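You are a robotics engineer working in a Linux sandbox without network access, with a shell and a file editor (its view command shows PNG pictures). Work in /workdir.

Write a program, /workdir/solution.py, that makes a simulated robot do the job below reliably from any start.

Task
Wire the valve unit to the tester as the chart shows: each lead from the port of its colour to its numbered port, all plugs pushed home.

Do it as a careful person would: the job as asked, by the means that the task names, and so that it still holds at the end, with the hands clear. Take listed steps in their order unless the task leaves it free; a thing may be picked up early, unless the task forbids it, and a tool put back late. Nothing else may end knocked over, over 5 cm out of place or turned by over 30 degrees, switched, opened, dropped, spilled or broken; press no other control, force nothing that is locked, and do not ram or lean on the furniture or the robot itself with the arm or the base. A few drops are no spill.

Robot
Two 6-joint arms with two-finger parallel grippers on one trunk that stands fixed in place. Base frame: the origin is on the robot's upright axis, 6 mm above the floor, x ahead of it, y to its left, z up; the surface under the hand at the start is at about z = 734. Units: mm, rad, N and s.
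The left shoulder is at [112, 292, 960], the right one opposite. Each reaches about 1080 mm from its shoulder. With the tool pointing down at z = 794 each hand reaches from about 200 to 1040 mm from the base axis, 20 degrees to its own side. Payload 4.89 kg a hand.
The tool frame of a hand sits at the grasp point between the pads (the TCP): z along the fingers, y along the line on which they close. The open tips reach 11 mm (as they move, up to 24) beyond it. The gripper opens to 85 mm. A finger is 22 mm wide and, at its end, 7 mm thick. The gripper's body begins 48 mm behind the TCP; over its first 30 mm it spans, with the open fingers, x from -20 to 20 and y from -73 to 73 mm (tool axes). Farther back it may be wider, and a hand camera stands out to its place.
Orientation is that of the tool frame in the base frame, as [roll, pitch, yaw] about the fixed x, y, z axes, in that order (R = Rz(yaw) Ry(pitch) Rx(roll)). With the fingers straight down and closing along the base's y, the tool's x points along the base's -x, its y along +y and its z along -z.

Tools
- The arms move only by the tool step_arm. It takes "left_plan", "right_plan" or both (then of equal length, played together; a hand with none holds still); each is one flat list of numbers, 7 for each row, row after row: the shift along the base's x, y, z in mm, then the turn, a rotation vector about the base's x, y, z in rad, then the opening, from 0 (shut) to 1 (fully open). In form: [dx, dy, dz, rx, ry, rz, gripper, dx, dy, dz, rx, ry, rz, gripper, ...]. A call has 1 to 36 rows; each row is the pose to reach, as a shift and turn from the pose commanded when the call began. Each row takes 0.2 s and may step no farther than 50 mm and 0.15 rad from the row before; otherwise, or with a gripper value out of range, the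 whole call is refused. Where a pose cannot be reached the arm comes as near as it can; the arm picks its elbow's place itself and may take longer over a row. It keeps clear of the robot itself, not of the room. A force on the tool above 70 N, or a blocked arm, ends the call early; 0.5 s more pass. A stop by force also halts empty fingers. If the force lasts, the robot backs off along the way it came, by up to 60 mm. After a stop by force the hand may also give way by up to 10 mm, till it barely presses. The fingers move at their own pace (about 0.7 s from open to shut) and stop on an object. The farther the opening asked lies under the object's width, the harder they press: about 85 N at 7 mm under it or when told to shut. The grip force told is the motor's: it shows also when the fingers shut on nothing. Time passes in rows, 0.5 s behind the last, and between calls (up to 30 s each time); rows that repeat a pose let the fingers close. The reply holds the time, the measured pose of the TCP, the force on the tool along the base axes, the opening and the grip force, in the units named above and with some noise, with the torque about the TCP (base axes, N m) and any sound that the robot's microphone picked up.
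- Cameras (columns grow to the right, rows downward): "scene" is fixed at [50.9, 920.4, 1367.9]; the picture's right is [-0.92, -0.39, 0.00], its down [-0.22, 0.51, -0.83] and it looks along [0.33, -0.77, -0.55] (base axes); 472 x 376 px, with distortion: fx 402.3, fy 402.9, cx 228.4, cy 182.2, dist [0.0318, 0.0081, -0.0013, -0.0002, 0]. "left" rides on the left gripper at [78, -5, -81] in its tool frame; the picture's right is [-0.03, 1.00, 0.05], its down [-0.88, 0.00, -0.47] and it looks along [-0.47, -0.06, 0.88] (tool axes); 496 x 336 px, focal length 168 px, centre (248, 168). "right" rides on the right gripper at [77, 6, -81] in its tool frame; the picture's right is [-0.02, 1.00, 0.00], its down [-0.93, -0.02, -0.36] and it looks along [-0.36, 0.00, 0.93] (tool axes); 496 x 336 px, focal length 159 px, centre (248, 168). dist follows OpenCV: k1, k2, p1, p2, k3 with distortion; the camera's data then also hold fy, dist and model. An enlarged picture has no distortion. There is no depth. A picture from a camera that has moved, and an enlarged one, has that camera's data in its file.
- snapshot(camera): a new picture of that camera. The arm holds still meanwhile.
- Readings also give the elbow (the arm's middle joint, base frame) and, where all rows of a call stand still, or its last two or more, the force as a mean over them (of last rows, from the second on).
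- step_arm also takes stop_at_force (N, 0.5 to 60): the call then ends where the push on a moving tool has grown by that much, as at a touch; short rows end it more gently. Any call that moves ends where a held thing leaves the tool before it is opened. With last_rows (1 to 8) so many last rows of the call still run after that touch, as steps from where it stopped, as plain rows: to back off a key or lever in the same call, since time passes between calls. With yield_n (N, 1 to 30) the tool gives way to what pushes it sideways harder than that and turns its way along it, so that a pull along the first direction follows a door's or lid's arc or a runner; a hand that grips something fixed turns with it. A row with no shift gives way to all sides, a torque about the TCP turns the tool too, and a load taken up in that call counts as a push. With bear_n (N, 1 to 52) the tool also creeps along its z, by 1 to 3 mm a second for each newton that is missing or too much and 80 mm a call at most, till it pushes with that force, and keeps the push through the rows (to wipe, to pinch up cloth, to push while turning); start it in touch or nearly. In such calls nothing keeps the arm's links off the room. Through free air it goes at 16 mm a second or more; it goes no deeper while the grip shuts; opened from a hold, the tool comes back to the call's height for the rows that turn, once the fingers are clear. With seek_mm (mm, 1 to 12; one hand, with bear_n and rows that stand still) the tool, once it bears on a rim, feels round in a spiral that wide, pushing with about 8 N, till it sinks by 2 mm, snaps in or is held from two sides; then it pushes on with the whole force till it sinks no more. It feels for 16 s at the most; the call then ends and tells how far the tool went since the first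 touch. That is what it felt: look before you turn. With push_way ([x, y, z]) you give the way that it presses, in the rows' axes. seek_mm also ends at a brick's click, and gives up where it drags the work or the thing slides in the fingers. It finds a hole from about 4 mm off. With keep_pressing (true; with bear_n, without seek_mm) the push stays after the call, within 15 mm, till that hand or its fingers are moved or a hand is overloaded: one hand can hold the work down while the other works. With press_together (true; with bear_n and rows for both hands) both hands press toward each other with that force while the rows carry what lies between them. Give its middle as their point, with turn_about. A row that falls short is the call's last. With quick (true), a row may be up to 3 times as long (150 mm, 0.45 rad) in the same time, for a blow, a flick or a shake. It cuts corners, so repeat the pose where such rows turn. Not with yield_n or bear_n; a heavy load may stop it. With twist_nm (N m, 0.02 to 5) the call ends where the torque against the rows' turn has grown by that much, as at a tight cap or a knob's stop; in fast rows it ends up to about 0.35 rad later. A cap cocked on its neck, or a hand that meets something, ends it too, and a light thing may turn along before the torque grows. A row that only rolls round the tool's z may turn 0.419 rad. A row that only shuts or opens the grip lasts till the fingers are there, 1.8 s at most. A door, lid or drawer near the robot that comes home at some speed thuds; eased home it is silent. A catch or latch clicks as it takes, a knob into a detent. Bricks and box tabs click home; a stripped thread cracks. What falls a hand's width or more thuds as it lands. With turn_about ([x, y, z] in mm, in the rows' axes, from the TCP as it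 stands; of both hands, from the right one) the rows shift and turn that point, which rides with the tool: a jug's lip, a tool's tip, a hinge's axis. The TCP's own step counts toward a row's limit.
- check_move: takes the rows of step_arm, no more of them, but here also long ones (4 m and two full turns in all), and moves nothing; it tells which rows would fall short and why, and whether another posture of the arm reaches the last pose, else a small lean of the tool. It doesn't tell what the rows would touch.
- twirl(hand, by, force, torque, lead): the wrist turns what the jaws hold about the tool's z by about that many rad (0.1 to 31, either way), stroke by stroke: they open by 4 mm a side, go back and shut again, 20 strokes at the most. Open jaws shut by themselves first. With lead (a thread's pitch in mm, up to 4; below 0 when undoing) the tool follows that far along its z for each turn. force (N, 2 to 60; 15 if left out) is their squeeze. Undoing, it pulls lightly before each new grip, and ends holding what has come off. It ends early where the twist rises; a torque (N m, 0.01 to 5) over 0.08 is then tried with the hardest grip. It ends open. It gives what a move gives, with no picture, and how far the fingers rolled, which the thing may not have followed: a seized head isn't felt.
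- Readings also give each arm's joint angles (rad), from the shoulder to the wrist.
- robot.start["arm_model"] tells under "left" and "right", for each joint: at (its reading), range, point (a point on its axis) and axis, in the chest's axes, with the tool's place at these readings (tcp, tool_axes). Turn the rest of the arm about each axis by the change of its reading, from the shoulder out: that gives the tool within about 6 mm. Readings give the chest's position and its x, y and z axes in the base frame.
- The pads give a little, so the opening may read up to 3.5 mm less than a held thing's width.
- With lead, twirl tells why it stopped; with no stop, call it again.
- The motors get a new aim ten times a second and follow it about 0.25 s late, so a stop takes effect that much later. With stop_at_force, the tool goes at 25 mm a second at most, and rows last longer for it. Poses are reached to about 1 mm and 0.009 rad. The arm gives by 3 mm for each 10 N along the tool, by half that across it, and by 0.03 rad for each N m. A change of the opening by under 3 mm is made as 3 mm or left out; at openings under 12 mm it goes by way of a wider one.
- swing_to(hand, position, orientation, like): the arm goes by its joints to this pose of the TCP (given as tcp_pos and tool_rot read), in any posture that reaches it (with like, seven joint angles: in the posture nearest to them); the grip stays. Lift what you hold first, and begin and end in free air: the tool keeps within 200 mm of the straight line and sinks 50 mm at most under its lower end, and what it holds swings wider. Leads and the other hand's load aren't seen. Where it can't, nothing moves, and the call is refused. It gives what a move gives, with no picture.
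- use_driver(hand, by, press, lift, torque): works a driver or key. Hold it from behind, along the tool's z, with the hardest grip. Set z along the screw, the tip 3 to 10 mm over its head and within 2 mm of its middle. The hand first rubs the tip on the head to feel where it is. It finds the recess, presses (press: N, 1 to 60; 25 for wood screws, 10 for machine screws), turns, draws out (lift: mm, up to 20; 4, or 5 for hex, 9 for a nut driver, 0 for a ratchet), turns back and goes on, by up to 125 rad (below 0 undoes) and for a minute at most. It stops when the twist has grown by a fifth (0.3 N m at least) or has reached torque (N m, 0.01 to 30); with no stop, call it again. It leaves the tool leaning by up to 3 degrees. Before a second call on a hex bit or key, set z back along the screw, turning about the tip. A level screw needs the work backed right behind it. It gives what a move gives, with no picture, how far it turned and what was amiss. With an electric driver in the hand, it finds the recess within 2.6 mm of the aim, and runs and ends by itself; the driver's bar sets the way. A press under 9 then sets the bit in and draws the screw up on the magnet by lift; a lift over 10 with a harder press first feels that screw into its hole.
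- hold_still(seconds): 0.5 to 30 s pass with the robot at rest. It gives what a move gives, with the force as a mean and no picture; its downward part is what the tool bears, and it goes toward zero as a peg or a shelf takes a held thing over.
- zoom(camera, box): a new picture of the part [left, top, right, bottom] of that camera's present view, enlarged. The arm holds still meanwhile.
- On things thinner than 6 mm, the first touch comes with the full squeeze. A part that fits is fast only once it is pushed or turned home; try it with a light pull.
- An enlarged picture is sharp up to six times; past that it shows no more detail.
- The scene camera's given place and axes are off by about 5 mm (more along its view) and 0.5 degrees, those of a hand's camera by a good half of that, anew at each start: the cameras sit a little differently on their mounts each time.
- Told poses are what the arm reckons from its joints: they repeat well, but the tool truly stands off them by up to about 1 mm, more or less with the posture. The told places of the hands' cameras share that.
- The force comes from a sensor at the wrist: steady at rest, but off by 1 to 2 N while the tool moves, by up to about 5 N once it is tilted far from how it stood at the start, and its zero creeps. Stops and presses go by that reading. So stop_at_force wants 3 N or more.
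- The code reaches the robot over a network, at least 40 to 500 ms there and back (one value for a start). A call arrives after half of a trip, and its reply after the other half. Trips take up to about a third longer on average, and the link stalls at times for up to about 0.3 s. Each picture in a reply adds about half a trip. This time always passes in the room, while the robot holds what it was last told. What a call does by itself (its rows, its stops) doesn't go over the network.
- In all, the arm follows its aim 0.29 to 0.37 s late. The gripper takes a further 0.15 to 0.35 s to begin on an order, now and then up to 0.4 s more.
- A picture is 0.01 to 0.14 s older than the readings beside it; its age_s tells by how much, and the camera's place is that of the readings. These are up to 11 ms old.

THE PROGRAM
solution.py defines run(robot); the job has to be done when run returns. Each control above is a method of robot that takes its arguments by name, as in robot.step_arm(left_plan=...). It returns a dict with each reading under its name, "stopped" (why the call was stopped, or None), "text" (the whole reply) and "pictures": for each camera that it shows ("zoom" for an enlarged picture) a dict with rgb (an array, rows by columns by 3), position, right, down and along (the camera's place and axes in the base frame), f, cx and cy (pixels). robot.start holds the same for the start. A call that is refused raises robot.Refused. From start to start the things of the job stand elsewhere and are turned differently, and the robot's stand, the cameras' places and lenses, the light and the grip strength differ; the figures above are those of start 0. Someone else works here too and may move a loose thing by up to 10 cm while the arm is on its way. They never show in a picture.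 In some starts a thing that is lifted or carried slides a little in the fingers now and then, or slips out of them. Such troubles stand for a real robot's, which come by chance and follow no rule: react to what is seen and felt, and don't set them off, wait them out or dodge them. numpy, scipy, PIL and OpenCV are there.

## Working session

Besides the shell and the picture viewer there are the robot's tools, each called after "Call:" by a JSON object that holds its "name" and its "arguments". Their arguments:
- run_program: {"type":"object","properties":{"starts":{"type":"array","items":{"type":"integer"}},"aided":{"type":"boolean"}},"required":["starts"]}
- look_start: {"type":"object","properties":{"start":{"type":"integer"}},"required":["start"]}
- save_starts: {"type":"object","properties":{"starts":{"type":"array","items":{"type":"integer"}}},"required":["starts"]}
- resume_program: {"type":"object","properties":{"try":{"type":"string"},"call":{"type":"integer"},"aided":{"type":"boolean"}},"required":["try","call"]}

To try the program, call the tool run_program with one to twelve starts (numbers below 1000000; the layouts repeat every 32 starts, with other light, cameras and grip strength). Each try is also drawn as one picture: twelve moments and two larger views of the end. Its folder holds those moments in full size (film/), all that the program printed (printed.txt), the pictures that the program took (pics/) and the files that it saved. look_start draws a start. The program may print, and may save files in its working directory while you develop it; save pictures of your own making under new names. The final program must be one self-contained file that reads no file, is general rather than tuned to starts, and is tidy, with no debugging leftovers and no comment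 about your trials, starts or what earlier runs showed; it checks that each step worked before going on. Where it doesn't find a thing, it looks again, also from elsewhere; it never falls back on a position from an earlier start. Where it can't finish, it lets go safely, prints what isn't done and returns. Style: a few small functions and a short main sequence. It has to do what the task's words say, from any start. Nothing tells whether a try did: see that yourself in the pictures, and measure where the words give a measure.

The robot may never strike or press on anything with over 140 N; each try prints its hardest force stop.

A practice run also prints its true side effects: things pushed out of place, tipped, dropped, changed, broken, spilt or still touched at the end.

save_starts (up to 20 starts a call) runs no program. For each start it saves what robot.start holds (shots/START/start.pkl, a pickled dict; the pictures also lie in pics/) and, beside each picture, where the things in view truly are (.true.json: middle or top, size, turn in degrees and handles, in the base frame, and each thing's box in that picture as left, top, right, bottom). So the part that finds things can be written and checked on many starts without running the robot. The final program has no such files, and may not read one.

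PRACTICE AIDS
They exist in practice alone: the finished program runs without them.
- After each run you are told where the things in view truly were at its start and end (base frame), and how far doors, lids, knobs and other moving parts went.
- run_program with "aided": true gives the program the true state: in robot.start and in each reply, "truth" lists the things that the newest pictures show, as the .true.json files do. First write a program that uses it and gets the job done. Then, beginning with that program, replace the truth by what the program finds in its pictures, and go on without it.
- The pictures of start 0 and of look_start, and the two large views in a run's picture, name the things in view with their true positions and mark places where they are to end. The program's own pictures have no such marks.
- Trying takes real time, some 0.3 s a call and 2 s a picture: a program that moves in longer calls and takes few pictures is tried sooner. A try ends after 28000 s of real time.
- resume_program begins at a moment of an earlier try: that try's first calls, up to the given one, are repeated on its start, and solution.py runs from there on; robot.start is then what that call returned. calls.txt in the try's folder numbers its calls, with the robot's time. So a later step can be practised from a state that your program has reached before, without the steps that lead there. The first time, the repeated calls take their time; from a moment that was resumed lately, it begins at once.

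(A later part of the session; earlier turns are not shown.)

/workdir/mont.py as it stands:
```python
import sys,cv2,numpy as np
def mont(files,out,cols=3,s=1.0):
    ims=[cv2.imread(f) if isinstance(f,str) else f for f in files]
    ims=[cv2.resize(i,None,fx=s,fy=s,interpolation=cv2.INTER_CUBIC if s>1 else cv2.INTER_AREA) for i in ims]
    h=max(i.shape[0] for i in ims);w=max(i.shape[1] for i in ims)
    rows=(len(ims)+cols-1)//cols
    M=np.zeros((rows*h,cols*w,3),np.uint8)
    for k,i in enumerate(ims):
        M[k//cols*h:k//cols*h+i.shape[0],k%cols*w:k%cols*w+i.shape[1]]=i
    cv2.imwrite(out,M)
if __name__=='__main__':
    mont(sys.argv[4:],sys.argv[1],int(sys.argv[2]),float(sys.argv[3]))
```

View /workdir/v/a.png

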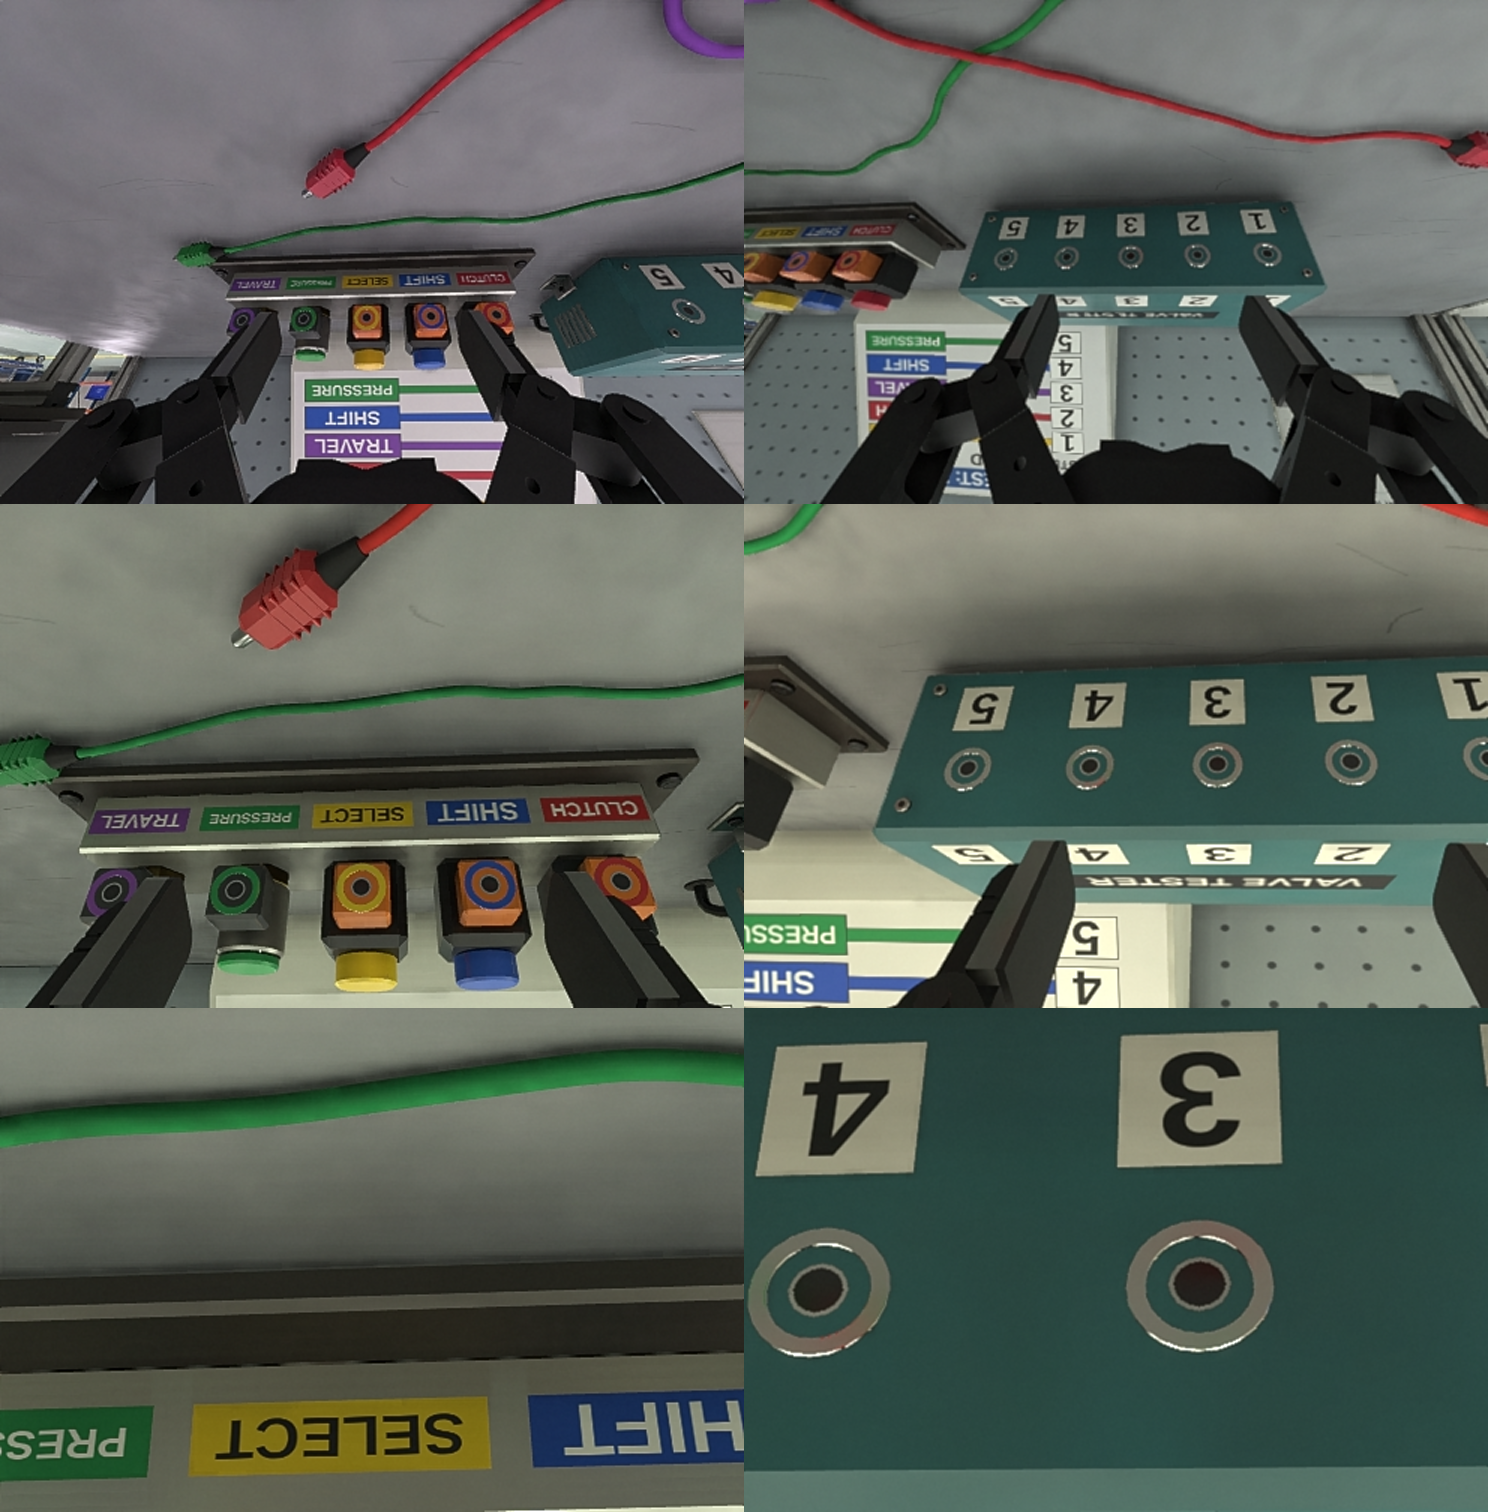

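```bash
cd /workdir; cat > tr.py <<'E'
import json,glob,numpy as np,pickle
for s in range(12):
    T={}
    for f in glob.glob(f'shots/{s}/pics/*.true.json'):
        for t in json.load(open(f))['things']: T[(t['name'],tuple(t['centre']))]=t
    d=pickle.load(open(f'shots/{s}/start.pkl','rb'))
    print(s,d['left_tcp_pos'],d['right_tcp_pos'],[ (t['centre'],t['size'],t['yaw'],t['foot_top_z']) for k,t in T.items() if 'chart' in k[0]], set(tuple(t['size']) for k,t in T.items() if 'plug' in k[0]))
    print('    ',' '.join('%s(%d,%d,%d|%d)'%(k[0][0],*k[1],t['tilt']) for k,t in sorted(T.items()) if 'plug' in k[0]))
    from scipy.spatial.transform import Rotation as Rot
    o=''
    for h in ('left','right'):
        R=Rot.from_euler('xyz',d[h+'_tool_rot']).as_matrix();p=d['pictures'][h]
        o+=f" {np.round(R.T@(p['position']-d[h+'_tcp_pos']))} {np.round(R.T@p['along'],2)} {p['f']} {p['rgb'].shape} {p.get('dist')}"
    print('   ',o)
E
python3 tr.py
```

```text
0 [562.7, 481.6, 1066.8] [560.2, 8.3, 1068.3] [([814.0, 110.0, 885.0], [431.0, 154.0, 300.0], -87.0, [734.0, 1035.0])] {(15.0, 15.0, 40.0)}
     b(233,407,742|90) b(285,-143,743|86) g(323,465,742|90) g(508,-131,742|90) p(272,449,742|90) p(341,-138,742|90) r(432,-6,742|90) r(464,583,742|90) y(310,412,742|90) y(318,-215,742|90)
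     [ 77.  -5. -82.] [-0.47 -0.06  0.88] 168.1 (336, 496, 3) None [ 76.   6. -82.] [-0.36 -0.    0.93] 159.4 (336, 496, 3) None
1 [576.8, 249.3, 1063.8] [658.8, -281.2, 1035.1] [] {(15.0, 15.0, 40.0)}
     b(529,-131,754|90) b(741,420,754|90) g(644,-303,754|90) g(731,300,754|90) p(593,-209,754|90) p(629,381,754|90) r(801,-144,754|90) r(875,445,754|90) y(732,-247,754|90) y(794,338,754|90)
     [ 80.   6. -88.] [-0.46  0.04  0.88] 144.2 (336, 496, 3) None [ 81.   2. -83.] [-0.5   0.07  0.86] 159.4 (336, 496, 3) None
2 [507.7, 236.7, 1051.3] [586.5, -247.8, 1076.9] [([834.0, -48.0, 907.0], [396.0, 164.0, 328.0], -85.0, [742.0, 1071.0])] {(15.0, 15.0, 40.0)}
     b(397,163,750|90) b(437,-438,750|90) g(431,323,750|90) g(438,-306,750|90) p(258,-300,750|90) p(306,294,750|90) r(339,-229,750|90) r(495,355,750|90) y(495,-380,750|90) y(559,229,750|90)
     [ 77.   4. -83.] [-0.47  0.03  0.88] 168.3 (336, 496, 3) None [ 83.   4. -85.] [-0.44 -0.06  0.89] 182.8 (336, 496, 3) None
3 [632.0, 300.3, 1058.1] [544.6, -135.4, 1123.1] [] {(15.0, 15.0, 40.0)}
     b(369,-121,750|89) b(521,463,750|90) g(501,-336,750|90) g(618,262,750|90) p(387,-210,750|90) p(469,396,750|90) r(556,-323,750|90) r(574,302,750|90) y(601,-179,750|90) y(668,417,750|90)
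     [ 80.   5. -81.] [-0.47 -0.04  0.88] 151.9 (336, 496, 3) None [ 73.  -6. -81.] [-0.45 -0.06  0.89] 160.8 (336, 496, 3) None
4 [568.9, 394.3, 1068.6] [552.8, -91.8, 1040.9] [] {(15.0, 15.0, 40.0)}
     b(347,375,752|90) b(461,-244,752|89) g(542,-165,752|90) g(558,454,752|90) p(382,431,752|90) p(398,-125,752|90) r(418,-280,752|87) r(496,326,752|89) y(571,353,752|90) y(640,-259,752|90)
     [ 78.   3. -81.] [-0.44  0.01  0.9 ] 163.8 (336, 496, 3) None [ 80.   1. -84.] [-0.46  0.07  0.88] 181.5 (336, 496, 3) None
5 [512.8, 365.6, 1080.2] [545.2, -131.3, 1068.7] [] {(15.0, 15.0, 40.0)}
     b(408,354,748|90) b(464,-245,748|90) g(483,485,748|90) g(488,-92,748|90) p(345,370,748|90) p(360,-180,748|90) r(562,379,748|90) r(610,-233,748|90) y(548,-156,748|90) y(620,469,748|90)
     [ 77.   6. -83.] [-0.36  0.05  0.93] 151.4 (336, 496, 3) None [ 78.  -6. -84.] [-0.47 -0.03  0.88] 154.3 (336, 496, 3) None
6 [719.2, 363.5, 1023.5] [652.0, -166.2, 1057.8] [] {(15.0, 15.0, 40.0)}
     b(647,-132,741|90) b(725,482,741|90) g(683,380,742|89) g(746,-246,741|90) p(609,-290,741|90) p(625,258,742|90) r(750,290,741|90) r(791,-284,741|90) y(792,380,741|90) y(879,-214,741|90)
     [ 79.   5. -84.] [-0.44 -0.01  0.9 ] 156.7 (336, 496, 3) None [ 77.   1. -85.] [-0.48  0.02  0.88] 157.9 (336, 496, 3) None
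7 [562.6, 365.6, 1048.9] [642.0, -215.9, 1014.5] [([808.0, -54.0, 896.0], [431.0, 160.0, 328.0], -103.0, [732.0, 1060.0])] {(15.0, 15.0, 40.0)}
     b(302,490,740|90) b(376,-95,740|90) g(374,294,740|89) g(441,-303,740|90) p(284,408,740|90) p(334,-146,740|90) r(389,-172,740|90) r(399,417,740|90) y(464,-285,740|90) y(532,298,740|90)
     [ 80.  -3. -84.] [-0.4   0.03  0.92] 167.7 (336, 496, 3) None [ 79.  -6. -84.] [-0.46 -0.04  0.89] 157.0 (336, 496, 3) None
8 [507.7, 329.8, 1085.1] [579.9, -200.9, 1101.1] [] {(15.0, 15.0, 40.0)}
     b(580,-316,743|90) b(596,269,743|90) g(718,-220,743|90) g(740,355,743|91) p(578,-111,743|90) p(771,421,744|88) r(729,-131,743|90) r(895,433,743|90) y(763,-276,743|90) y(790,303,743|90)
     [ 75.  -6. -82.] [-0.49  0.01  0.87] 151.3 (336, 496, 3) None [ 79.   5. -84.] [-0.41  0.    0.91] 158.3 (336, 496, 3) None
9 [596.2, 513.5, 1060.2] [474.1, -7.1, 1105.8] [] {(15.0, 15.0, 40.0)}
     b(292,554,748|90) b(358,-27,748|90) g(382,-183,748|90) g(459,431,748|90) p(365,415,748|90) p(469,-128,748|90) r(505,-110,748|90) r(528,495,748|90) y(476,558,748|90) y(535,-54,749|89)
     [ 76.   6. -87.] [-0.46 -0.03  0.89] 157.7 (336, 496, 3) None [ 82.  -5. -81.] [-0.37 -0.02  0.93] 149.7 (336, 496, 3) None
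10 [599.3, 260.3, 1077.7] [532.4, -175.4, 1043.8] [([870.0, 149.0, 900.0], [440.0, 158.0, 306.0], -88.0, [747.0, 1053.0])] {(15.0, 15.0, 40.0)}
     b(429,-303,755|90) b(439,236,755|90) g(494,359,755|89) g(569,-243,755|90) p(341,370,755|90) p(435,-208,755|90) r(452,386,755|90) r(612,-211,755|90) y(526,300,755|90) y(599,-306,755|90)
     [ 73.   3. -82.] [-0.43  0.06  0.9 ] 171.9 (336, 496, 3) None [ 80.   1. -86.] [-0.43 -0.06  0.9 ] 172.6 (336, 496, 3) None
11 [573.2, 351.1, 1078.3] [627.9, -250.2, 1068.6] [] {(15.0, 15.0, 40.0)}
     b(426,446,756|90) b(499,-119,756|90) g(557,317,756|90) g(731,-272,756|89) p(497,295,756|90) p(570,-330,756|90) r(584,-162,756|90) r(693,426,756|90) y(685,250,756|90) y(707,-339,756|90)
     [ 78.  -2. -86.] [-0.4   0.03  0.92] 161.4 (336, 496, 3) None [ 81.   5. -83.] [-0.49 -0.01  0.87] 147.5 (336, 496, 3) None
```

```bash
cd /workdir; cat > base.py <<'E'
import numpy as np, pickle, time
from scipy.spatial.transform import Rotation as Rot
DOWN=np.diag([-1.,1,-1])
def ori(yaw,pitch=0): return Rot.from_euler('z',yaw).as_matrix()@Rot.from_euler('y',-pitch).as_matrix()@DOWN
class B:
    def __init__(s,robot): s.r=robot; s.st=dict(robot.start); s.pics=[]
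    def pose(s,h): return np.array(s.st[h+'_tcp_pos']),Rot.from_euler('xyz',s.st[h+'_tool_rot']).as_matrix()
    def show(s,h,r):
        s.st.update(r)
        std=('stopped','text','clock','truth','pictures','chest position','chest axes')
        print(r.get('clock'),h[0],*[r.get(h+k) for k in ('_tcp_pos','_tool_rot','_ft_force','_ft_torque','_finger_gap','_gripper_force')],r['stopped'],{k:v for k,v in r.items() if k not in std and not k.startswith(('left_','right_')) and 'joints allow' not in k})
    def rows(s,h,rows,**k):
        r=s.r.step_arm(**{h+'_plan':[float(x) for x in np.ravel(rows)]},**k); s.show(h,r); return r
    def move(s,h,p,R,g=1,step=40,**k):
        p0,R0=s.pose(h)
        d=np.array(p)-p0; rv=Rot.from_matrix(R@R0.T).as_rotvec()
        n=int(max(np.linalg.norm(d)/step,np.linalg.norm(rv)/0.12))+1
        return s.rows(h,[[*(d*i/n),*(rv*i/n),g] for i in list(range(1,n+1))+[n]],**k)
    def snap(s,c,box=None):
        r=s.r.snapshot(camera=c) if box is None else s.r.zoom(camera=c,box=box)
        p=dict(list(r['pictures'].values())[0]); p['cam']=c; p['truth']=r.get('truth')
        if c!='scene': p['tcp'],p['R']=s.pose(c)
        s.pics.append(p); pickle.dump(s.pics,open('pics.pkl','wb')); return p
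    def mount(s,c):
        if not hasattr(s,'m'+c):
            p=s.snap(c); t,R=s.pose(c)
            setattr(s,'m'+c,(R.T@(p['position']-t),np.array([p['right'],p['down'],p['along']])@R,p['f']))
        return getattr(s,'m'+c)
    def zoomat(s,c,X,k):
        o,A,f=s.mount(c);t,R=s.pose(c)
        q=A@(R.T@(np.array(X)-t)-o);u,v=248+f*q[0]/q[2],168+f*q[1]/q[2]
        w,h=248/k,168/k;u=np.clip(u,w,496-w);v=np.clip(v,h,336-h)
        return s.snap(c,[int(round(x)) for x in (u-w,v-h,u+w,v+h)])
E
cat base.py > solution.py; cat >> solution.py <<'E'
def run(robot):
    b=B(robot)
    b.mount('right');b.mount('left')
    for y in (310,420):
        b.move('left',[480,y,830],ori(0),0.3); b.zoomat('left',[540,365,790],2)
    b.move('left',[520,480,950],ori(0),0.3)
    for y in (-30,70):
        b.move('right',[480,y,830],ori(0),0.3); b.zoomat('right',[545,20,790],2)
    P=np.array([432,-6,742.]);yaw=np.radians(-53);d=np.array([np.cos(yaw),np.sin(yaw),0]);Z=np.array([0,0,1.])
    b.move('right',P+77*d+60*Z,ori(yaw),0.4); b.zoomat('right',P,5)
    b.move('right',P+60*Z,ori(yaw),0.4); b.zoomat('right',P,5);b.snap('right')
    b.move('right',P+10*Z,ori(yaw),0.35,step=5,stop_at_force=4)
    b.move('right',P+18*Z,ori(yaw),0.35); b.zoomat('right',P,5)
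    b.move('right',P+18*Z,ori(yaw),0); b.zoomat('right',P,5)
    b.move('right',P+70*Z,ori(yaw),0); b.zoomat('right',P+52*Z,5)
    b.move('right',[490,100,808],ori(0),0); b.zoomat('right',[505,100,790],3);b.snap('right')
E
```

```text
(no output)
```

Call:
{"name": "run_program", "arguments": {"starts": [0], "aided": true}}

```text
start 0: the program ran to its end; ended at 36 s after 26 calls; force stops 0; side effects: tl red lead b is still touched; picture: runs/004_start0/film.png
truly, at the start (base frame, mm): red test lead middle [405.0, 278.0, 738.0]; red test plug middle [464.0, 583.0, 742.0], turned -67.0 degrees; red test plug middle [432.0, -6.0, 742.0], turned -111.0 degrees; blue test lead middle [265.0, 122.0, 740.0]; blue test plug middle [233.0, 407.0, 742.0], turned -23.0 degrees; blue test plug middle [285.0, -143.0, 743.0], turned -142.0 degrees; yellow test lead middle [317.0, 98.0, 737.0]; yellow test plug middle [310.0, 412.0, 742.0], turned -126.0 degrees; yellow test plug middle [318.0, -215.0, 742.0], turned -24.0 degrees; green test lead middle [437.0, 174.0, 737.0]; green test plug middle [323.0, 465.0, 742.0], turned -98.0 degrees; green test plug middle [508.0, -131.0, 742.0], turned -19.0 degrees; purple test lead middle [330.0, 159.0, 740.0]; purple test plug middle [272.0, 449.0, 742.0], turned -118.0 degrees; purple test plug middle [341.0, -138.0, 742.0], turned 24.0 degrees; lead chart middle [814.0, 110.0, 885.0], turned -87.0 degrees
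truly, at the end (base frame, mm): red test lead middle [411.0, 285.0, 745.0]; red test plug middle [464.0, 583.0, 742.0], turned -13.0 degrees; red test plug middle [489.0, 100.0, 789.0], turned -75.0 degrees; blue test lead middle [266.0, 122.0, 740.0]; blue test plug middle [233.0, 407.0, 742.0], turned -69.0 degrees; blue test plug middle [285.0, -143.0, 743.0], turned -142.0 degrees; yellow test lead middle [317.0, 98.0, 737.0]; yellow test plug middle [310.0, 412.0, 742.0], turned -124.0 degrees; yellow test plug middle [318.0, -215.0, 742.0], turned -28.0 degrees; green test lead middle [437.0, 174.0, 737.0]; green test plug middle [323.0, 465.0, 742.0], turned -94.0 degrees; green test plug middle [508.0, -131.0, 742.0], turned -13.0 degrees; purple test lead middle [330.0, 160.0, 740.0]; purple test plug middle [272.0, 449.0, 742.0], turned -93.0 degrees; purple test plug middle [341.0, -138.0, 742.0], turned 9.0 degrees; lead chart middle [814.0, 110.0, 885.0], turned -87.0 degrees
3.8 l [479.9, 309.5, 830.3] [-3.142, -0.003, 3.142] [0.3, 0.4, 0.4] [-0.04, 0.06, 0.0] 25.2 0.0 None {}
6.3 l [479.8, 420.3, 829.9] [-3.14, 0.005, -3.142] [0.3, 0.1, -0.1] [-0.02, 0.02, -0.01] 25.2 0.1 None {}
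9.0 l [519.8, 480.0, 950.6] [3.138, -0.001, -3.141] [0.3, -0.3, 0.3] [0.01, 0.05, -0.04] 25.2 0.0 None {}
11.7 r [479.9, -29.9, 830.4] [3.14, -0.001, 3.142] [0.1, 0.1, 0.3] [0.0, 0.02, -0.01] 25.5 0.0 None {}
14.1 r [480.3, 70.2, 829.4] [-3.138, 0.004, 3.141] [-0.3, -0.3, 0.0] [0.05, -0.06, 0.01] 25.5 0.0 None {}
17.6 r [477.9, -67.5, 802.0] [3.135, -0.005, 2.213] [-0.2, 0.5, 0.0] [-0.08, -0.02, 0.01] 33.7 0.1 None {}
20.1 r [432.2, -6.1, 802.3] [-3.138, 0.003, 2.22] [0.3, -0.2, 0.0] [0.01, 0.05, -0.01] 33.7 0.1 None {}
24.7 r [432.4, -5.9, 758.2] [-3.14, 0.002, 2.222] [-0.1, -0.3, 0.3] [0.03, -0.01, 0.02] 29.6 0.0 stopped in row 12 (right hand): the force on the tool changed by as much as was asked; the commanded pose now lies on the row's line, as far along as the tool got {'stopped in row 12 (right hand)': "the force on the tool changed by as much as was asked; the commanded pose now lies on the row's line, as far along as the tool got"}
26.3 r [432.5, -6.0, 760.3] [-3.14, 0.003, 2.222] [0.0, 0.0, 0.3] [0.01, 0.01, 0.0] 29.6 0.1 None {}
29.1 r [431.5, -6.3, 760.5] [-3.14, 0.003, 2.213] [-0.1, 0.2, 0.2] [-0.04, -0.01, 0.0] 15.0 84.6 None {}
31.4 r [432.4, -6.3, 811.4] [-3.142, -0.005, 2.213] [0.1, 0.1, -0.9] [-0.04, 0.02, 0.01] 15.0 84.2 None {}
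34.9 r [489.4, 100.5, 807.6] [3.14, 0.002, 3.14] [0.1, -0.3, 0.0] [0.01, -0.01, 0.01] 15.0 84.6 None {}
```

```bash
cd /workdir; r=$(ls -d runs/* | tail -1); cat $r/printed.txt | cut -c1-300; python3 mont.py v/a.png 3 1 $(ls $r/pics/*.png | tail -12)
```

```text
3.8 l [479.9, 309.5, 830.3] [-3.142, -0.003, 3.142] [0.3, 0.4, 0.4] [-0.04, 0.06, 0.0] 25.2 0.0 None {}
6.3 l [479.8, 420.3, 829.9] [-3.14, 0.005, -3.142] [0.3, 0.1, -0.1] [-0.02, 0.02, -0.01] 25.2 0.1 None {}
9.0 l [519.8, 480.0, 950.6] [3.138, -0.001, -3.141] [0.3, -0.3, 0.3] [0.01, 0.05, -0.04] 25.2 0.0 None {}
11.7 r [479.9, -29.9, 830.4] [3.14, -0.001, 3.142] [0.1, 0.1, 0.3] [0.0, 0.02, -0.01] 25.5 0.0 None {}
14.1 r [480.3, 70.2, 829.4] [-3.138, 0.004, 3.141] [-0.3, -0.3, 0.0] [0.05, -0.06, 0.01] 25.5 0.0 None {}
17.6 r [477.9, -67.5, 802.0] [3.135, -0.005, 2.213] [-0.2, 0.5, 0.0] [-0.08, -0.02, 0.01] 33.7 0.1 None {}
20.1 r [432.2, -6.1, 802.3] [-3.138, 0.003, 2.22] [0.3, -0.2, 0.0] [0.01, 0.05, -0.01] 33.7 0.1 None {}
24.7 r [432.4, -5.9, 758.2] [-3.14, 0.002, 2.222] [-0.1, -0.3, 0.3] [0.03, -0.01, 0.02] 29.6 0.0 stopped in row 12 (right hand): the force on the tool changed by as much as was asked; the commanded pose now lies on the row's line, as far along as the tool got {'stopped in row 12 (right hand)': "the 
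26.3 r [432.5, -6.0, 760.3] [-3.14, 0.003, 2.222] [0.0, 0.0, 0.3] [0.01, 0.01, 0.0] 29.6 0.1 None {}
29.1 r [431.5, -6.3, 760.5] [-3.14, 0.003, 2.213] [-0.1, 0.2, 0.2] [-0.04, -0.01, 0.0] 15.0 84.6 None {}
31.4 r [432.4, -6.3, 811.4] [-3.142, -0.005, 2.213] [0.1, 0.1, -0.9] [-0.04, 0.02, 0.01] 15.0 84.2 None {}
34.9 r [489.4, 100.5, 807.6] [3.14, 0.002, 3.14] [0.1, -0.3, 0.0] [0.01, -0.01, 0.01] 15.0 84.6 None {}
```

View /workdir/v/a.png

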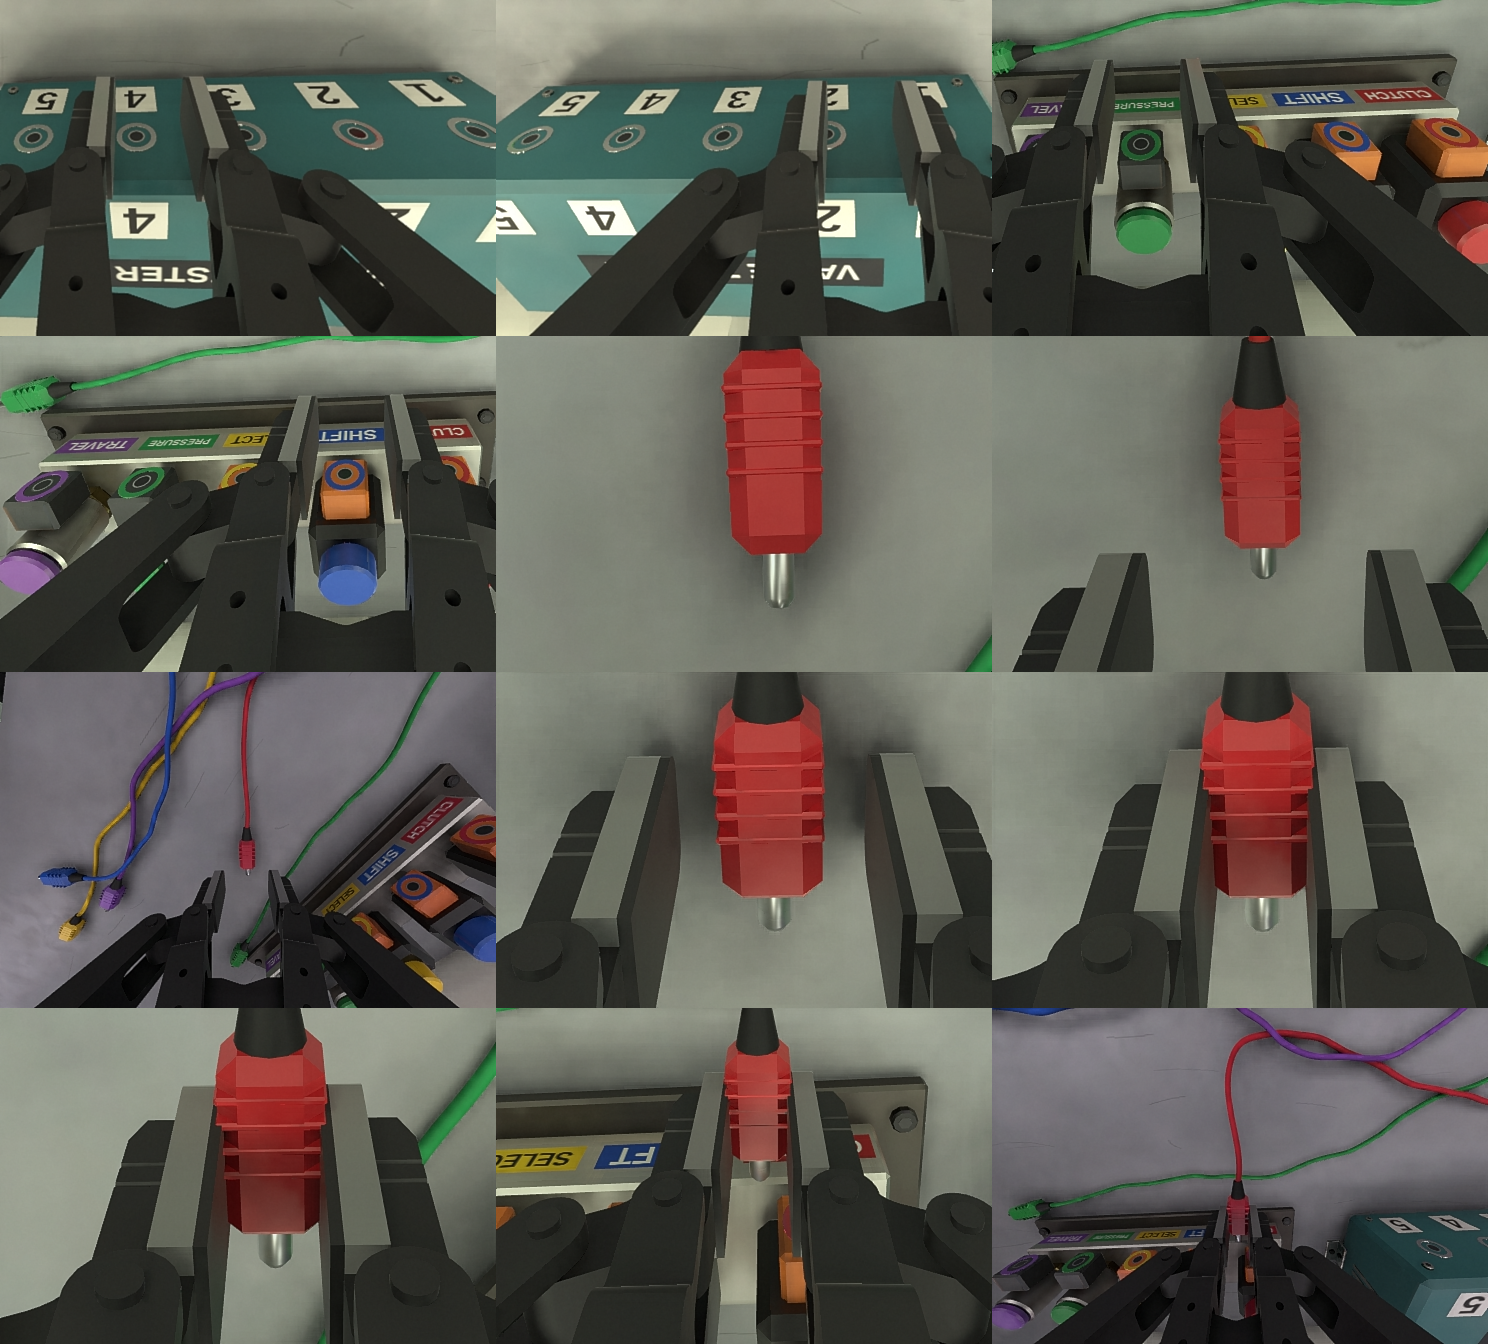

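```bash
cd /workdir; cat > geo.py <<'E'
import numpy as np,pickle
np.set_printoptions(precision=1,suppress=True,linewidth=200)
def ray(p,u,v):
    d=p['along']+p['right']*(u-p['cx'])/p['f']+p['down']*(v-p['cy'])/p['f'];return p['position'],d/np.linalg.norm(d)
def atz(p,u,v,z):
    o,d=ray(p,u,v);return o+d*(z-o[2])/d[2]
def tri(*L):
    A=0;b=0
    for o,d in L: M=np.eye(3)-np.outer(d,d);A=A+M;b=b+M@o
    X=np.linalg.solve(A,b);return X,max(np.linalg.norm(np.cross(X-o,d)) for o,d in L).round(2)
E
python3 -c "
from geo import *
P=pickle.load(open('runs/004_start0/pics.pkl','rb'))[2:]
Q=pickle.load(open('runs/003_start0/pics.pkl','rb'))
print('tester')
for a,b,c in [((34,137),(34,138),(968,768)),((136,135),(127,137),(1089,767)),((245,134),(227,135),(1217,765)),((357,132),(332,134),(1351,762))]:
    print(tri(ray(P[0],*a),ray(P[1],*b)), tri(ray(P[0],*a),ray(P[1],*b),ray(Q[3],(c[0]-744)/1.5,(c[1]-504)/1.5)))
print('valve')
for a,b,c in [((149,143),(141,145),(234,888)),((355,135),(345,137),(490,885))]:
    print(tri(ray(P[2],*a),ray(P[3],*b)),tri(ray(P[2],*a),ray(P[3],*b),ray(Q[2],c[0]/1.5,(c[1]-504)/1.5)))
print(tri(ray(P[2],458,131),ray(Q[2],620/1.5,(881-504)/1.5)),tri(ray(P[3],44,149),ray(Q[2],110/1.5,(891-504)/1.5)))
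print('plug',atz(P[4],282,271,742),atz(P[4],280,217,749),atz(P[4],276,14,747),atz(P[5],267,3,744))
S=pickle.load(open('shots/0/start.pkl','rb'))['pictures']
print('labels')
for l,r in [((1283,226),(737,1018)),((1381,219),(836,1013)),((1488,214),(937,1007)),((1162,247),(597,1038)),((1073,253),(503,1042)),((1000,257),(410,1044))]:
    print(tri(ray(S['left'],(l[0]-992)/2,l[1]/2),ray(S['right'],r[0]/2,(r[1]-752)/2)))
for uv in [(388,998),(617,989),(617,1051),(393,1062)]: print(atz(S['right'],uv[0]/2,(uv[1]-752)/2,740))
for uv in [(682,996),(973,987),(931,1086),(691,1097)]: print(atz(S['right'],uv[0]/2,(uv[1]-752)/2,825))
"
```

```text
tester
(array([520.1, 259. , 790.7]), np.float64(0.1)) (array([519.5, 259.4, 791.7]), np.float64(0.71))
(array([518. , 308.6, 791. ]), np.float64(0.37)) (array([517.3, 308.8, 792.2]), np.float64(0.78))
(array([516.2, 359.2, 791. ]), np.float64(0.17)) (array([515.6, 359. , 792.2]), np.float64(0.85))
(array([515.6, 409.8, 789.8]), np.float64(0.43)) (array([514.8, 409.3, 791.2]), np.float64(0.94))
valve
(array([524.8, -30.2, 790.5]), np.float64(0.29)) (array([525.8, -30.6, 789.1]), np.float64(0.68))
(array([521.3,  69.9, 791. ]), np.float64(0.39)) (array([521.7,  69.8, 790.5]), np.float64(0.59))
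(array([520.9, 119.6, 790.1]), np.float64(0.64)) (array([528.4, -81.2, 788.1]), np.float64(0.05))
plug [445.5 -17.  742. ] [439.8  -9.6 749. ] [422.2  14.  747. ] [414.   24.4 744. ]
labels
(array([537.9, 260.6, 822.3]), np.float64(0.62))
(array([533.9, 358.4, 823.9]), np.float64(0.04))
(array([530.7, 459.1, 823.6]), np.float64(0.98))
(array([557.1, 121.5, 816.5]), np.float64(0.51))
(array([560.3,  21.9, 817.8]), np.float64(1.5))
(array([564.2, -79.2, 808.1]), np.float64(2.78))
[ 518.3 -118.3  740. ]
[512.5 164.9 740. ]
[591.1 174.2 740. ]
[ 600.6 -123.   740. ]
[514.4 198.6 825. ]
[510.9 483.4 825. ]
[614.7 490.8 825. ]
[622.7 229.2 825. ]
```

```bash
cd /workdir; python3 -c "
from geo import *
P=pickle.load(open('runs/004_start0/pics.pkl','rb'))[2:]
for i,uv,z in [(8,(271,257),742),(10,(264,172),807.6-18.5)]:
    X=atz(P[i],*uv,z);print(X,P[i]['R'].T@(X-P[i]['tcp']))
"
cat base.py > solution.py; cat >> solution.py <<'E'
def run(robot):
    b=B(robot); h='right'
    b.st.update(robot.hold_still(seconds=0.5))
    yaw=0.036;d=np.array([np.cos(yaw),np.sin(yaw),0]);Z=np.array([0,0,1.]);S=np.cross(Z,d)
    port=np.array([519.6,119.9-4.5,791])
    def tr(r): print('   ',[(t['centre'],t['tilt']) for t in r['truth'] if t['name']=='red test plug'])
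    for dy in (3.5,2.5,1.5,0):
        b.move(h,port-d*26+18.5*Z+dy*S,ori(yaw),0)
        b.move(h,port-d*26+18.5*Z+dy*S,ori(yaw),0)
        print('dy',dy)
        b.rows(h,[[*(d*i),0,0,0,0] for i in range(1,22)],stop_at_force=4)
        tr(robot.snapshot(camera=h))
        if dy: b.rows(h,[[*(-d*i*4),0,0,0,0] for i in range(1,4)])
    b.zoomat(h,port,4)
    for i in range(9):
        r=b.rows(h,[[*(d*1.5),0,0,0,0]]*3)
        if np.linalg.norm(r['right_ft_force'])>50: break
    tr(robot.snapshot(camera=h))
    b.zoomat(h,port,4)
    for i in range(12):
        r=b.rows(h,[[*(-d*1.5),0,0,0,0]]*3)
    b.zoomat(h,port,4)
E
```

```text
[444.9 -17.8 742. ] [-17.2   3.9  18.5]
[507.1 103.8 789.1] [-17.7   3.3  18.5]
```

Call:
{"name": "resume_program", "arguments": {"try": "runs/004_start0", "call": 26, "aided": true}}

```text
start 0: the program ran to its end; ended at 109 s after 46 calls; force stops 0; side effects: tl red lead b is still touched; picture: runs/005_start0/film.png
truly, at the start (base frame, mm): red test lead middle [405.0, 278.0, 738.0]; red test plug middle [464.0, 583.0, 742.0], turned -67.0 degrees; red test plug middle [432.0, -6.0, 742.0], turned -111.0 degrees; blue test lead middle [265.0, 122.0, 740.0]; blue test plug middle [233.0, 407.0, 742.0], turned -23.0 degrees; blue test plug middle [285.0, -143.0, 743.0], turned -142.0 degrees; yellow test lead middle [317.0, 98.0, 737.0]; yellow test plug middle [310.0, 412.0, 742.0], turned -126.0 degrees; yellow test plug middle [318.0, -215.0, 742.0], turned -24.0 degrees; green test lead middle [437.0, 174.0, 737.0]; green test plug middle [323.0, 465.0, 742.0], turned -98.0 degrees; green test plug middle [508.0, -131.0, 742.0], turned -19.0 degrees; purple test lead middle [330.0, 159.0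, 740.0]; purple test plug middle [272.0, 449.0, 742.0], turned -118.0 degrees; purple test plug middle [341.0, -138.0, 742.0], turned 24.0 degrees; lead chart middle [814.0, 110.0, 885.0], turned -87.0 degrees
truly, at the end (base frame, mm): red test lead middle [408.0, 291.0, 745.0]; red test plug middle [464.0, 583.0, 742.0], turned -3.0 degrees; red test plug middle [508.0, 115.0, 790.0], turned -160.0 degrees; blue test lead middle [266.0, 122.0, 740.0]; blue test plug middle [233.0, 407.0, 742.0], turned -52.0 degrees; blue test plug middle [285.0, -143.0, 743.0], turned -142.0 degrees; yellow test lead middle [317.0, 98.0, 737.0]; yellow test plug middle [310.0, 412.0, 742.0], turned -127.0 degrees; yellow test plug middle [318.0, -215.0, 742.0], turned -31.0 degrees; green test lead middle [437.0, 174.0, 737.0]; green test plug middle [323.0, 465.0, 742.0], turned -94.0 degrees; green test plug middle [508.0, -131.0, 742.0], turned -12.0 degrees; purple test lead middle [330.0, 160.0, 741.0]; purple test plug middle [272.0, 449.0, 742.0], turned -59.0 degrees; purple test plug middle [341.0, -138.0, 742.0], turned 8.0 degrees; lead chart middle [814.0, 110.0, 885.0], turned -87.0 degrees
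 now lies on the row's line, as far along as the tool got"}
    [([464.0, 583.0, 742.0], 90), ([504.0, 115.0, 791.0], 90)]
74.1 r [504.3, 115.3, 809.3] [-3.14, -0.004, -3.105] [-2.8, -0.8, -1.3] [-0.08, 0.03, 0.0] 15.0 84.8 None {}
75.8 r [505.3, 115.7, 809.2] [-3.14, -0.007, -3.105] [-7.4, -0.8, 0.8] [-0.06, 0.04, -0.01] 15.0 85.3 None {}
77.4 r [505.7, 115.8, 809.3] [-3.14, -0.009, -3.105] [-7.5, -0.9, -0.9] [-0.06, 0.15, -0.01] 15.0 84.6 None {}
79.0 r [506.6, 115.6, 809.1] [-3.138, -0.012, -3.105] [-10.9, -2.8, -0.5] [-0.08, 0.21, -0.05] 15.0 84.7 None {}
80.8 r [506.7, 115.7, 809.1] [-3.136, -0.014, -3.107] [-14.2, -4.2, 0.2] [-0.12, 0.21, -0.08] 15.0 85.2 None {}
82.4 r [507.5, 115.6, 809.2] [-3.138, -0.016, -3.105] [-15.6, -3.1, 0.1] [-0.08, 0.3, -0.04] 15.0 84.9 None {}
84.1 r [507.6, 115.6, 809.3] [-3.14, -0.019, -3.105] [-20.0, -4.6, 1.4] [-0.13, 0.31, -0.07] 15.0 84.9 None {}
85.8 r [509.2, 115.7, 809.2] [-3.14, -0.019, -3.105] [-20.2, -4.1, 1.5] [-0.14, 0.31, -0.04] 15.0 84.3 None {}
87.4 r [509.3, 115.7, 809.3] [-3.14, -0.021, -3.105] [-23.4, -3.5, 2.0] [-0.13, 0.37, -0.04] 15.0 85.4 None {}
    [([464.0, 583.0, 742.0], 90), ([508.0, 115.0, 791.0], 89)]
90.3 r [509.3, 115.7, 809.2] [-3.14, -0.019, -3.105] [-20.3, -4.5, 1.5] [-0.14, 0.3, -0.06] 15.0 84.3 None {}
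91.9 r [509.2, 115.7, 809.2] [-3.14, -0.017, -3.105] [-17.5, -3.3, 0.6] [-0.11, 0.3, -0.04] 15.0 84.6 None {}
93.6 r [509.2, 115.7, 809.1] [3.141, -0.012, -3.107] [-11.5, -2.5, -0.4] [-0.15, 0.18, -0.05] 15.0 85.1 None {}
95.2 r [509.1, 115.6, 809.1] [-3.141, -0.011, -3.105] [-8.9, -1.4, -0.9] [-0.07, 0.15, -0.02] 15.0 84.4 None {}
96.9 r [509.0, 115.6, 809.0] [-3.141, -0.005, -3.107] [-3.3, -1.0, -1.9] [-0.09, 0.08, -0.02] 15.0 85.0 None {}
98.6 r [509.0, 115.6, 809.0] [3.14, -0.002, -3.105] [-0.4, 0.1, -3.1] [-0.06, 0.05, 0.0] 15.0 84.8 None {}
100.3 r [508.9, 115.6, 808.9] [3.14, 0.0, -3.107] [3.3, -0.5, -3.2] [-0.1, 0.0, -0.03] 15.0 84.7 None {}
101.9 r [508.8, 115.5, 808.8] [3.138, 0.005, -3.105] [9.1, 2.7, -4.2] [-0.04, -0.09, 0.05] 15.0 84.8 None {}
103.6 r [508.8, 115.5, 808.8] [3.138, 0.009, -3.105] [12.5, 2.2, -4.7] [-0.06, -0.15, 0.03] 15.0 84.8 None {}
105.3 r [508.7, 115.5, 808.8] [3.138, 0.01, -3.105] [15.0, 3.6, -5.3] [-0.05, -0.22, 0.04] 15.0 84.7 None {}
107.0 r [508.7, 115.4, 808.5] [3.136, 0.016, -3.107] [20.3, 3.4, -6.5] [0.01, -0.34, 0.05] 15.0 84.5 None {}
108.8 r [508.6, 115.4, 808.5] [3.136, 0.017, -3.105] [23.4, 4.9, -7.4] [-0.03, -0.29, 0.06] 15.0 84.1 None {}
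```

```bash
cd /workdir; r=$(ls -d runs/* | tail -1); cat $r/printed.txt | cut -c1-170 | head -36; python3 mont.py v/a.png 3 1 $(ls $r/pics/*zoom.png | tail -3)
```

```text
38.9 r [493.8, 118.6, 810.0] [-3.14, 0.0, -3.105] [0.1, -0.4, -0.5] [0.04, -0.01, 0.03] 15.0 84.1 None {}
40.3 r [493.1, 117.2, 808.9] [-3.141, 0.0, -3.105] [-0.2, -0.4, 0.0] [0.03, -0.05, 0.02] 15.0 84.8 None {}
dy 3.5
44.0 r [503.4, 118.2, 809.2] [-3.141, 0.0, -3.105] [-0.9, 0.4, -0.3] [-0.02, -0.01, 0.02] 15.0 84.7 stopped in row 14 (right hand): the force on the tool changed by as mu
    [([464.0, 583.0, 742.0], 90), ([503.0, 118.0, 791.0], 90)]
46.2 r [491.7, 117.6, 809.4] [-3.141, 0.0, -3.105] [0.2, 0.3, 0.0] [-0.06, 0.02, 0.01] 15.0 85.2 None {}
47.7 r [493.0, 116.7, 809.0] [-3.141, 0.0, -3.105] [0.1, 0.5, 0.2] [-0.09, 0.01, 0.01] 15.0 84.2 None {}
49.1 r [493.9, 117.2, 810.1] [-3.141, 0.0, -3.105] [0.2, -0.2, 0.1] [0.02, 0.02, 0.01] 15.0 84.6 None {}
dy 2.5
52.6 r [503.5, 118.0, 809.3] [-3.141, 0.0, -3.105] [-1.0, 0.3, 0.0] [-0.04, 0.0, 0.01] 15.0 85.0 stopped in row 13 (right hand): the force on the tool changed by as much 
    [([464.0, 583.0, 742.0], 90), ([503.0, 118.0, 791.0], 90)]
54.9 r [491.2, 116.6, 809.6] [-3.141, 0.0, -3.105] [0.1, 0.3, 0.6] [-0.07, 0.0, 0.01] 15.0 84.6 None {}
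56.3 r [493.7, 116.7, 809.4] [-3.141, 0.0, -3.105] [-0.1, -0.3, 0.1] [0.02, -0.03, 0.01] 15.0 84.4 None {}
57.9 r [494.1, 115.7, 809.3] [-3.141, 0.0, -3.105] [0.2, 0.1, 0.0] [-0.05, 0.02, 0.01] 15.0 84.4 None {}
dy 1.5
61.4 r [504.5, 116.2, 809.3] [-3.141, 0.0, -3.105] [-0.1, 0.2, -0.7] [0.03, -0.08, 0.03] 15.0 84.9 stopped in row 13 (right hand): the force on the tool changed by as muc
    [([464.0, 583.0, 742.0], 90), ([504.0, 116.0, 791.0], 90)]
63.8 r [492.1, 115.6, 810.2] [-3.141, 0.0, -3.105] [0.1, -0.1, -0.2] [-0.01, 0.02, 0.01] 15.0 84.6 None {}
65.3 r [493.9, 114.0, 808.8] [-3.141, 0.0, -3.105] [-0.4, 0.3, -0.3] [-0.07, -0.07, 0.02] 15.0 85.0 None {}
66.8 r [493.4, 115.2, 809.9] [-3.141, 0.0, -3.105] [-0.2, -0.1, -0.3] [-0.01, -0.05, 0.02] 15.0 84.9 None {}
dy 0
70.6 r [504.3, 115.2, 809.2] [-3.141, 0.0, -3.105] [-0.7, 0.4, -0.3] [-0.02, -0.03, 0.02] 15.0 84.2 stopped in row 14 (right hand): the force on the tool changed by as mu
    [([464.0, 583.0, 742.0], 90), ([504.0, 115.0, 791.0], 90)]
74.1 r [504.3, 115.3, 809.3] [-3.14, -0.004, -3.105] [-2.8, -0.8, -1.3] [-0.08, 0.03, 0.0] 15.0 84.8 None {}
75.8 r [505.3, 115.7, 809.2] [-3.14, -0.007, -3.105] [-7.4, -0.8, 0.8] [-0.06, 0.04, -0.01] 15.0 85.3 None {}
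77.4 r [505.7, 115.8, 809.3] [-3.14, -0.009, -3.105] [-7.5, -0.9, -0.9] [-0.06, 0.15, -0.01] 15.0 84.6 None {}
79.0 r [506.6, 115.6, 809.1] [-3.138, -0.012, -3.105] [-10.9, -2.8, -0.5] [-0.08, 0.21, -0.05] 15.0 84.7 None {}
80.8 r [506.7, 115.7, 809.1] [-3.136, -0.014, -3.107] [-14.2, -4.2, 0.2] [-0.12, 0.21, -0.08] 15.0 85.2 None {}
82.4 r [507.5, 115.6, 809.2] [-3.138, -0.016, -3.105] [-15.6, -3.1, 0.1] [-0.08, 0.3, -0.04] 15.0 84.9 None {}
84.1 r [507.6, 115.6, 809.3] [-3.14, -0.019, -3.105] [-20.0, -4.6, 1.4] [-0.13, 0.31, -0.07] 15.0 84.9 None {}
85.8 r [509.2, 115.7, 809.2] [-3.14, -0.019, -3.105] [-20.2, -4.1, 1.5] [-0.14, 0.31, -0.04] 15.0 84.3 None {}
87.4 r [509.3, 115.7, 809.3] [-3.14, -0.021, -3.105] [-23.4, -3.5, 2.0] [-0.13, 0.37, -0.04] 15.0 85.4 None {}
    [([464.0, 583.0, 742.0], 90), ([508.0, 115.0, 791.0], 89)]
90.3 r [509.3, 115.7, 809.2] [-3.14, -0.019, -3.105] [-20.3, -4.5, 1.5] [-0.14, 0.3, -0.06] 15.0 84.3 None {}
91.9 r [509.2, 115.7, 809.2] [-3.14, -0.017, -3.105] [-17.5, -3.3, 0.6] [-0.11, 0.3, -0.04] 15.0 84.6 None {}
93.6 r [509.2, 115.7, 809.1] [3.141, -0.012, -3.107] [-11.5, -2.5, -0.4] [-0.15, 0.18, -0.05] 15.0 85.1 None {}
```

View /workdir/v/a.png

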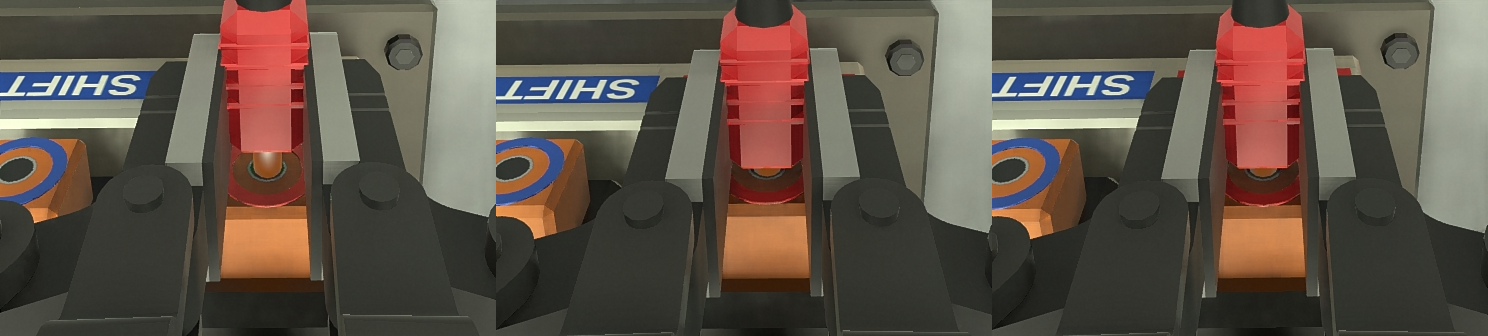

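```bash
cd /workdir; cat >> base.py <<'E'
_f=open('log.txt','w')
def print(*a):
    _f.write(' '.join(map(str,a))+'\n');_f.flush()
E
cat base.py > solution.py; cat >> solution.py <<'E'
def run(robot):
    b=B(robot); h='right'
    b.st.update(robot.hold_still(seconds=0.5))
    yaw=0.036;d=np.array([np.cos(yaw),np.sin(yaw),0]);Z=np.array([0,0,1.]);S=np.cross(Z,d)
    port=np.array([519.6,119.9-4.5,791])
    def tr(r): print('   ',[(t['centre'],t['tilt']) for t in r['truth'] if t['name']=='red test plug'][1:])
    b.move(h,port-d*20+20.5*Z+3*S,ori(yaw),0)
    b.rows(h,[[0,0,0,0,0,0,0]]*3,bear_n=15,seek_mm=5,push_way=list(d))
    tr(robot.snapshot(camera=h))
    b.zoomat(h,port,4)
    for i in range(15):
        r=b.rows(h,[[*(d*2),0,0,0,0]]*3)
        if np.linalg.norm(r['right_ft_force'])>58: break
    tr(robot.snapshot(camera=h))
    b.zoomat(h,port,4)
    for i in range(20):
        r=b.rows(h,[[*(-d*4),0,0,0,0]]*3)
        if r['right_tcp_pos'][0]<500: break
    tr(robot.snapshot(camera=h))
    b.move(h,port-d*20+18.5*Z,ori(yaw),0)
    b.rows(h,[[0,0,0,0,0,0,0]]*3,bear_n=52,seek_mm=5,push_way=list(d))
    tr(robot.snapshot(camera=h))
    b.zoomat(h,port,4)
    b.rows(h,[[0,0,0,0,0,0,0]]*3)
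    b.rows(h,[[0,0,0,0,0,0,0.3]]*3)
    b.zoomat(h,port,4)
    b.rows(h,[[-3,0,30,0,0,0,0.3]]*3)
    b.move(h,port+d*77+100*Z,ori(yaw),1)
    b.zoomat(h,port,6)
    tr(robot.snapshot(camera=h))
E
cat > last.sh <<'E'
r=$(ls -d runs/* | tail -1)
E
```

```text
(no output)
```

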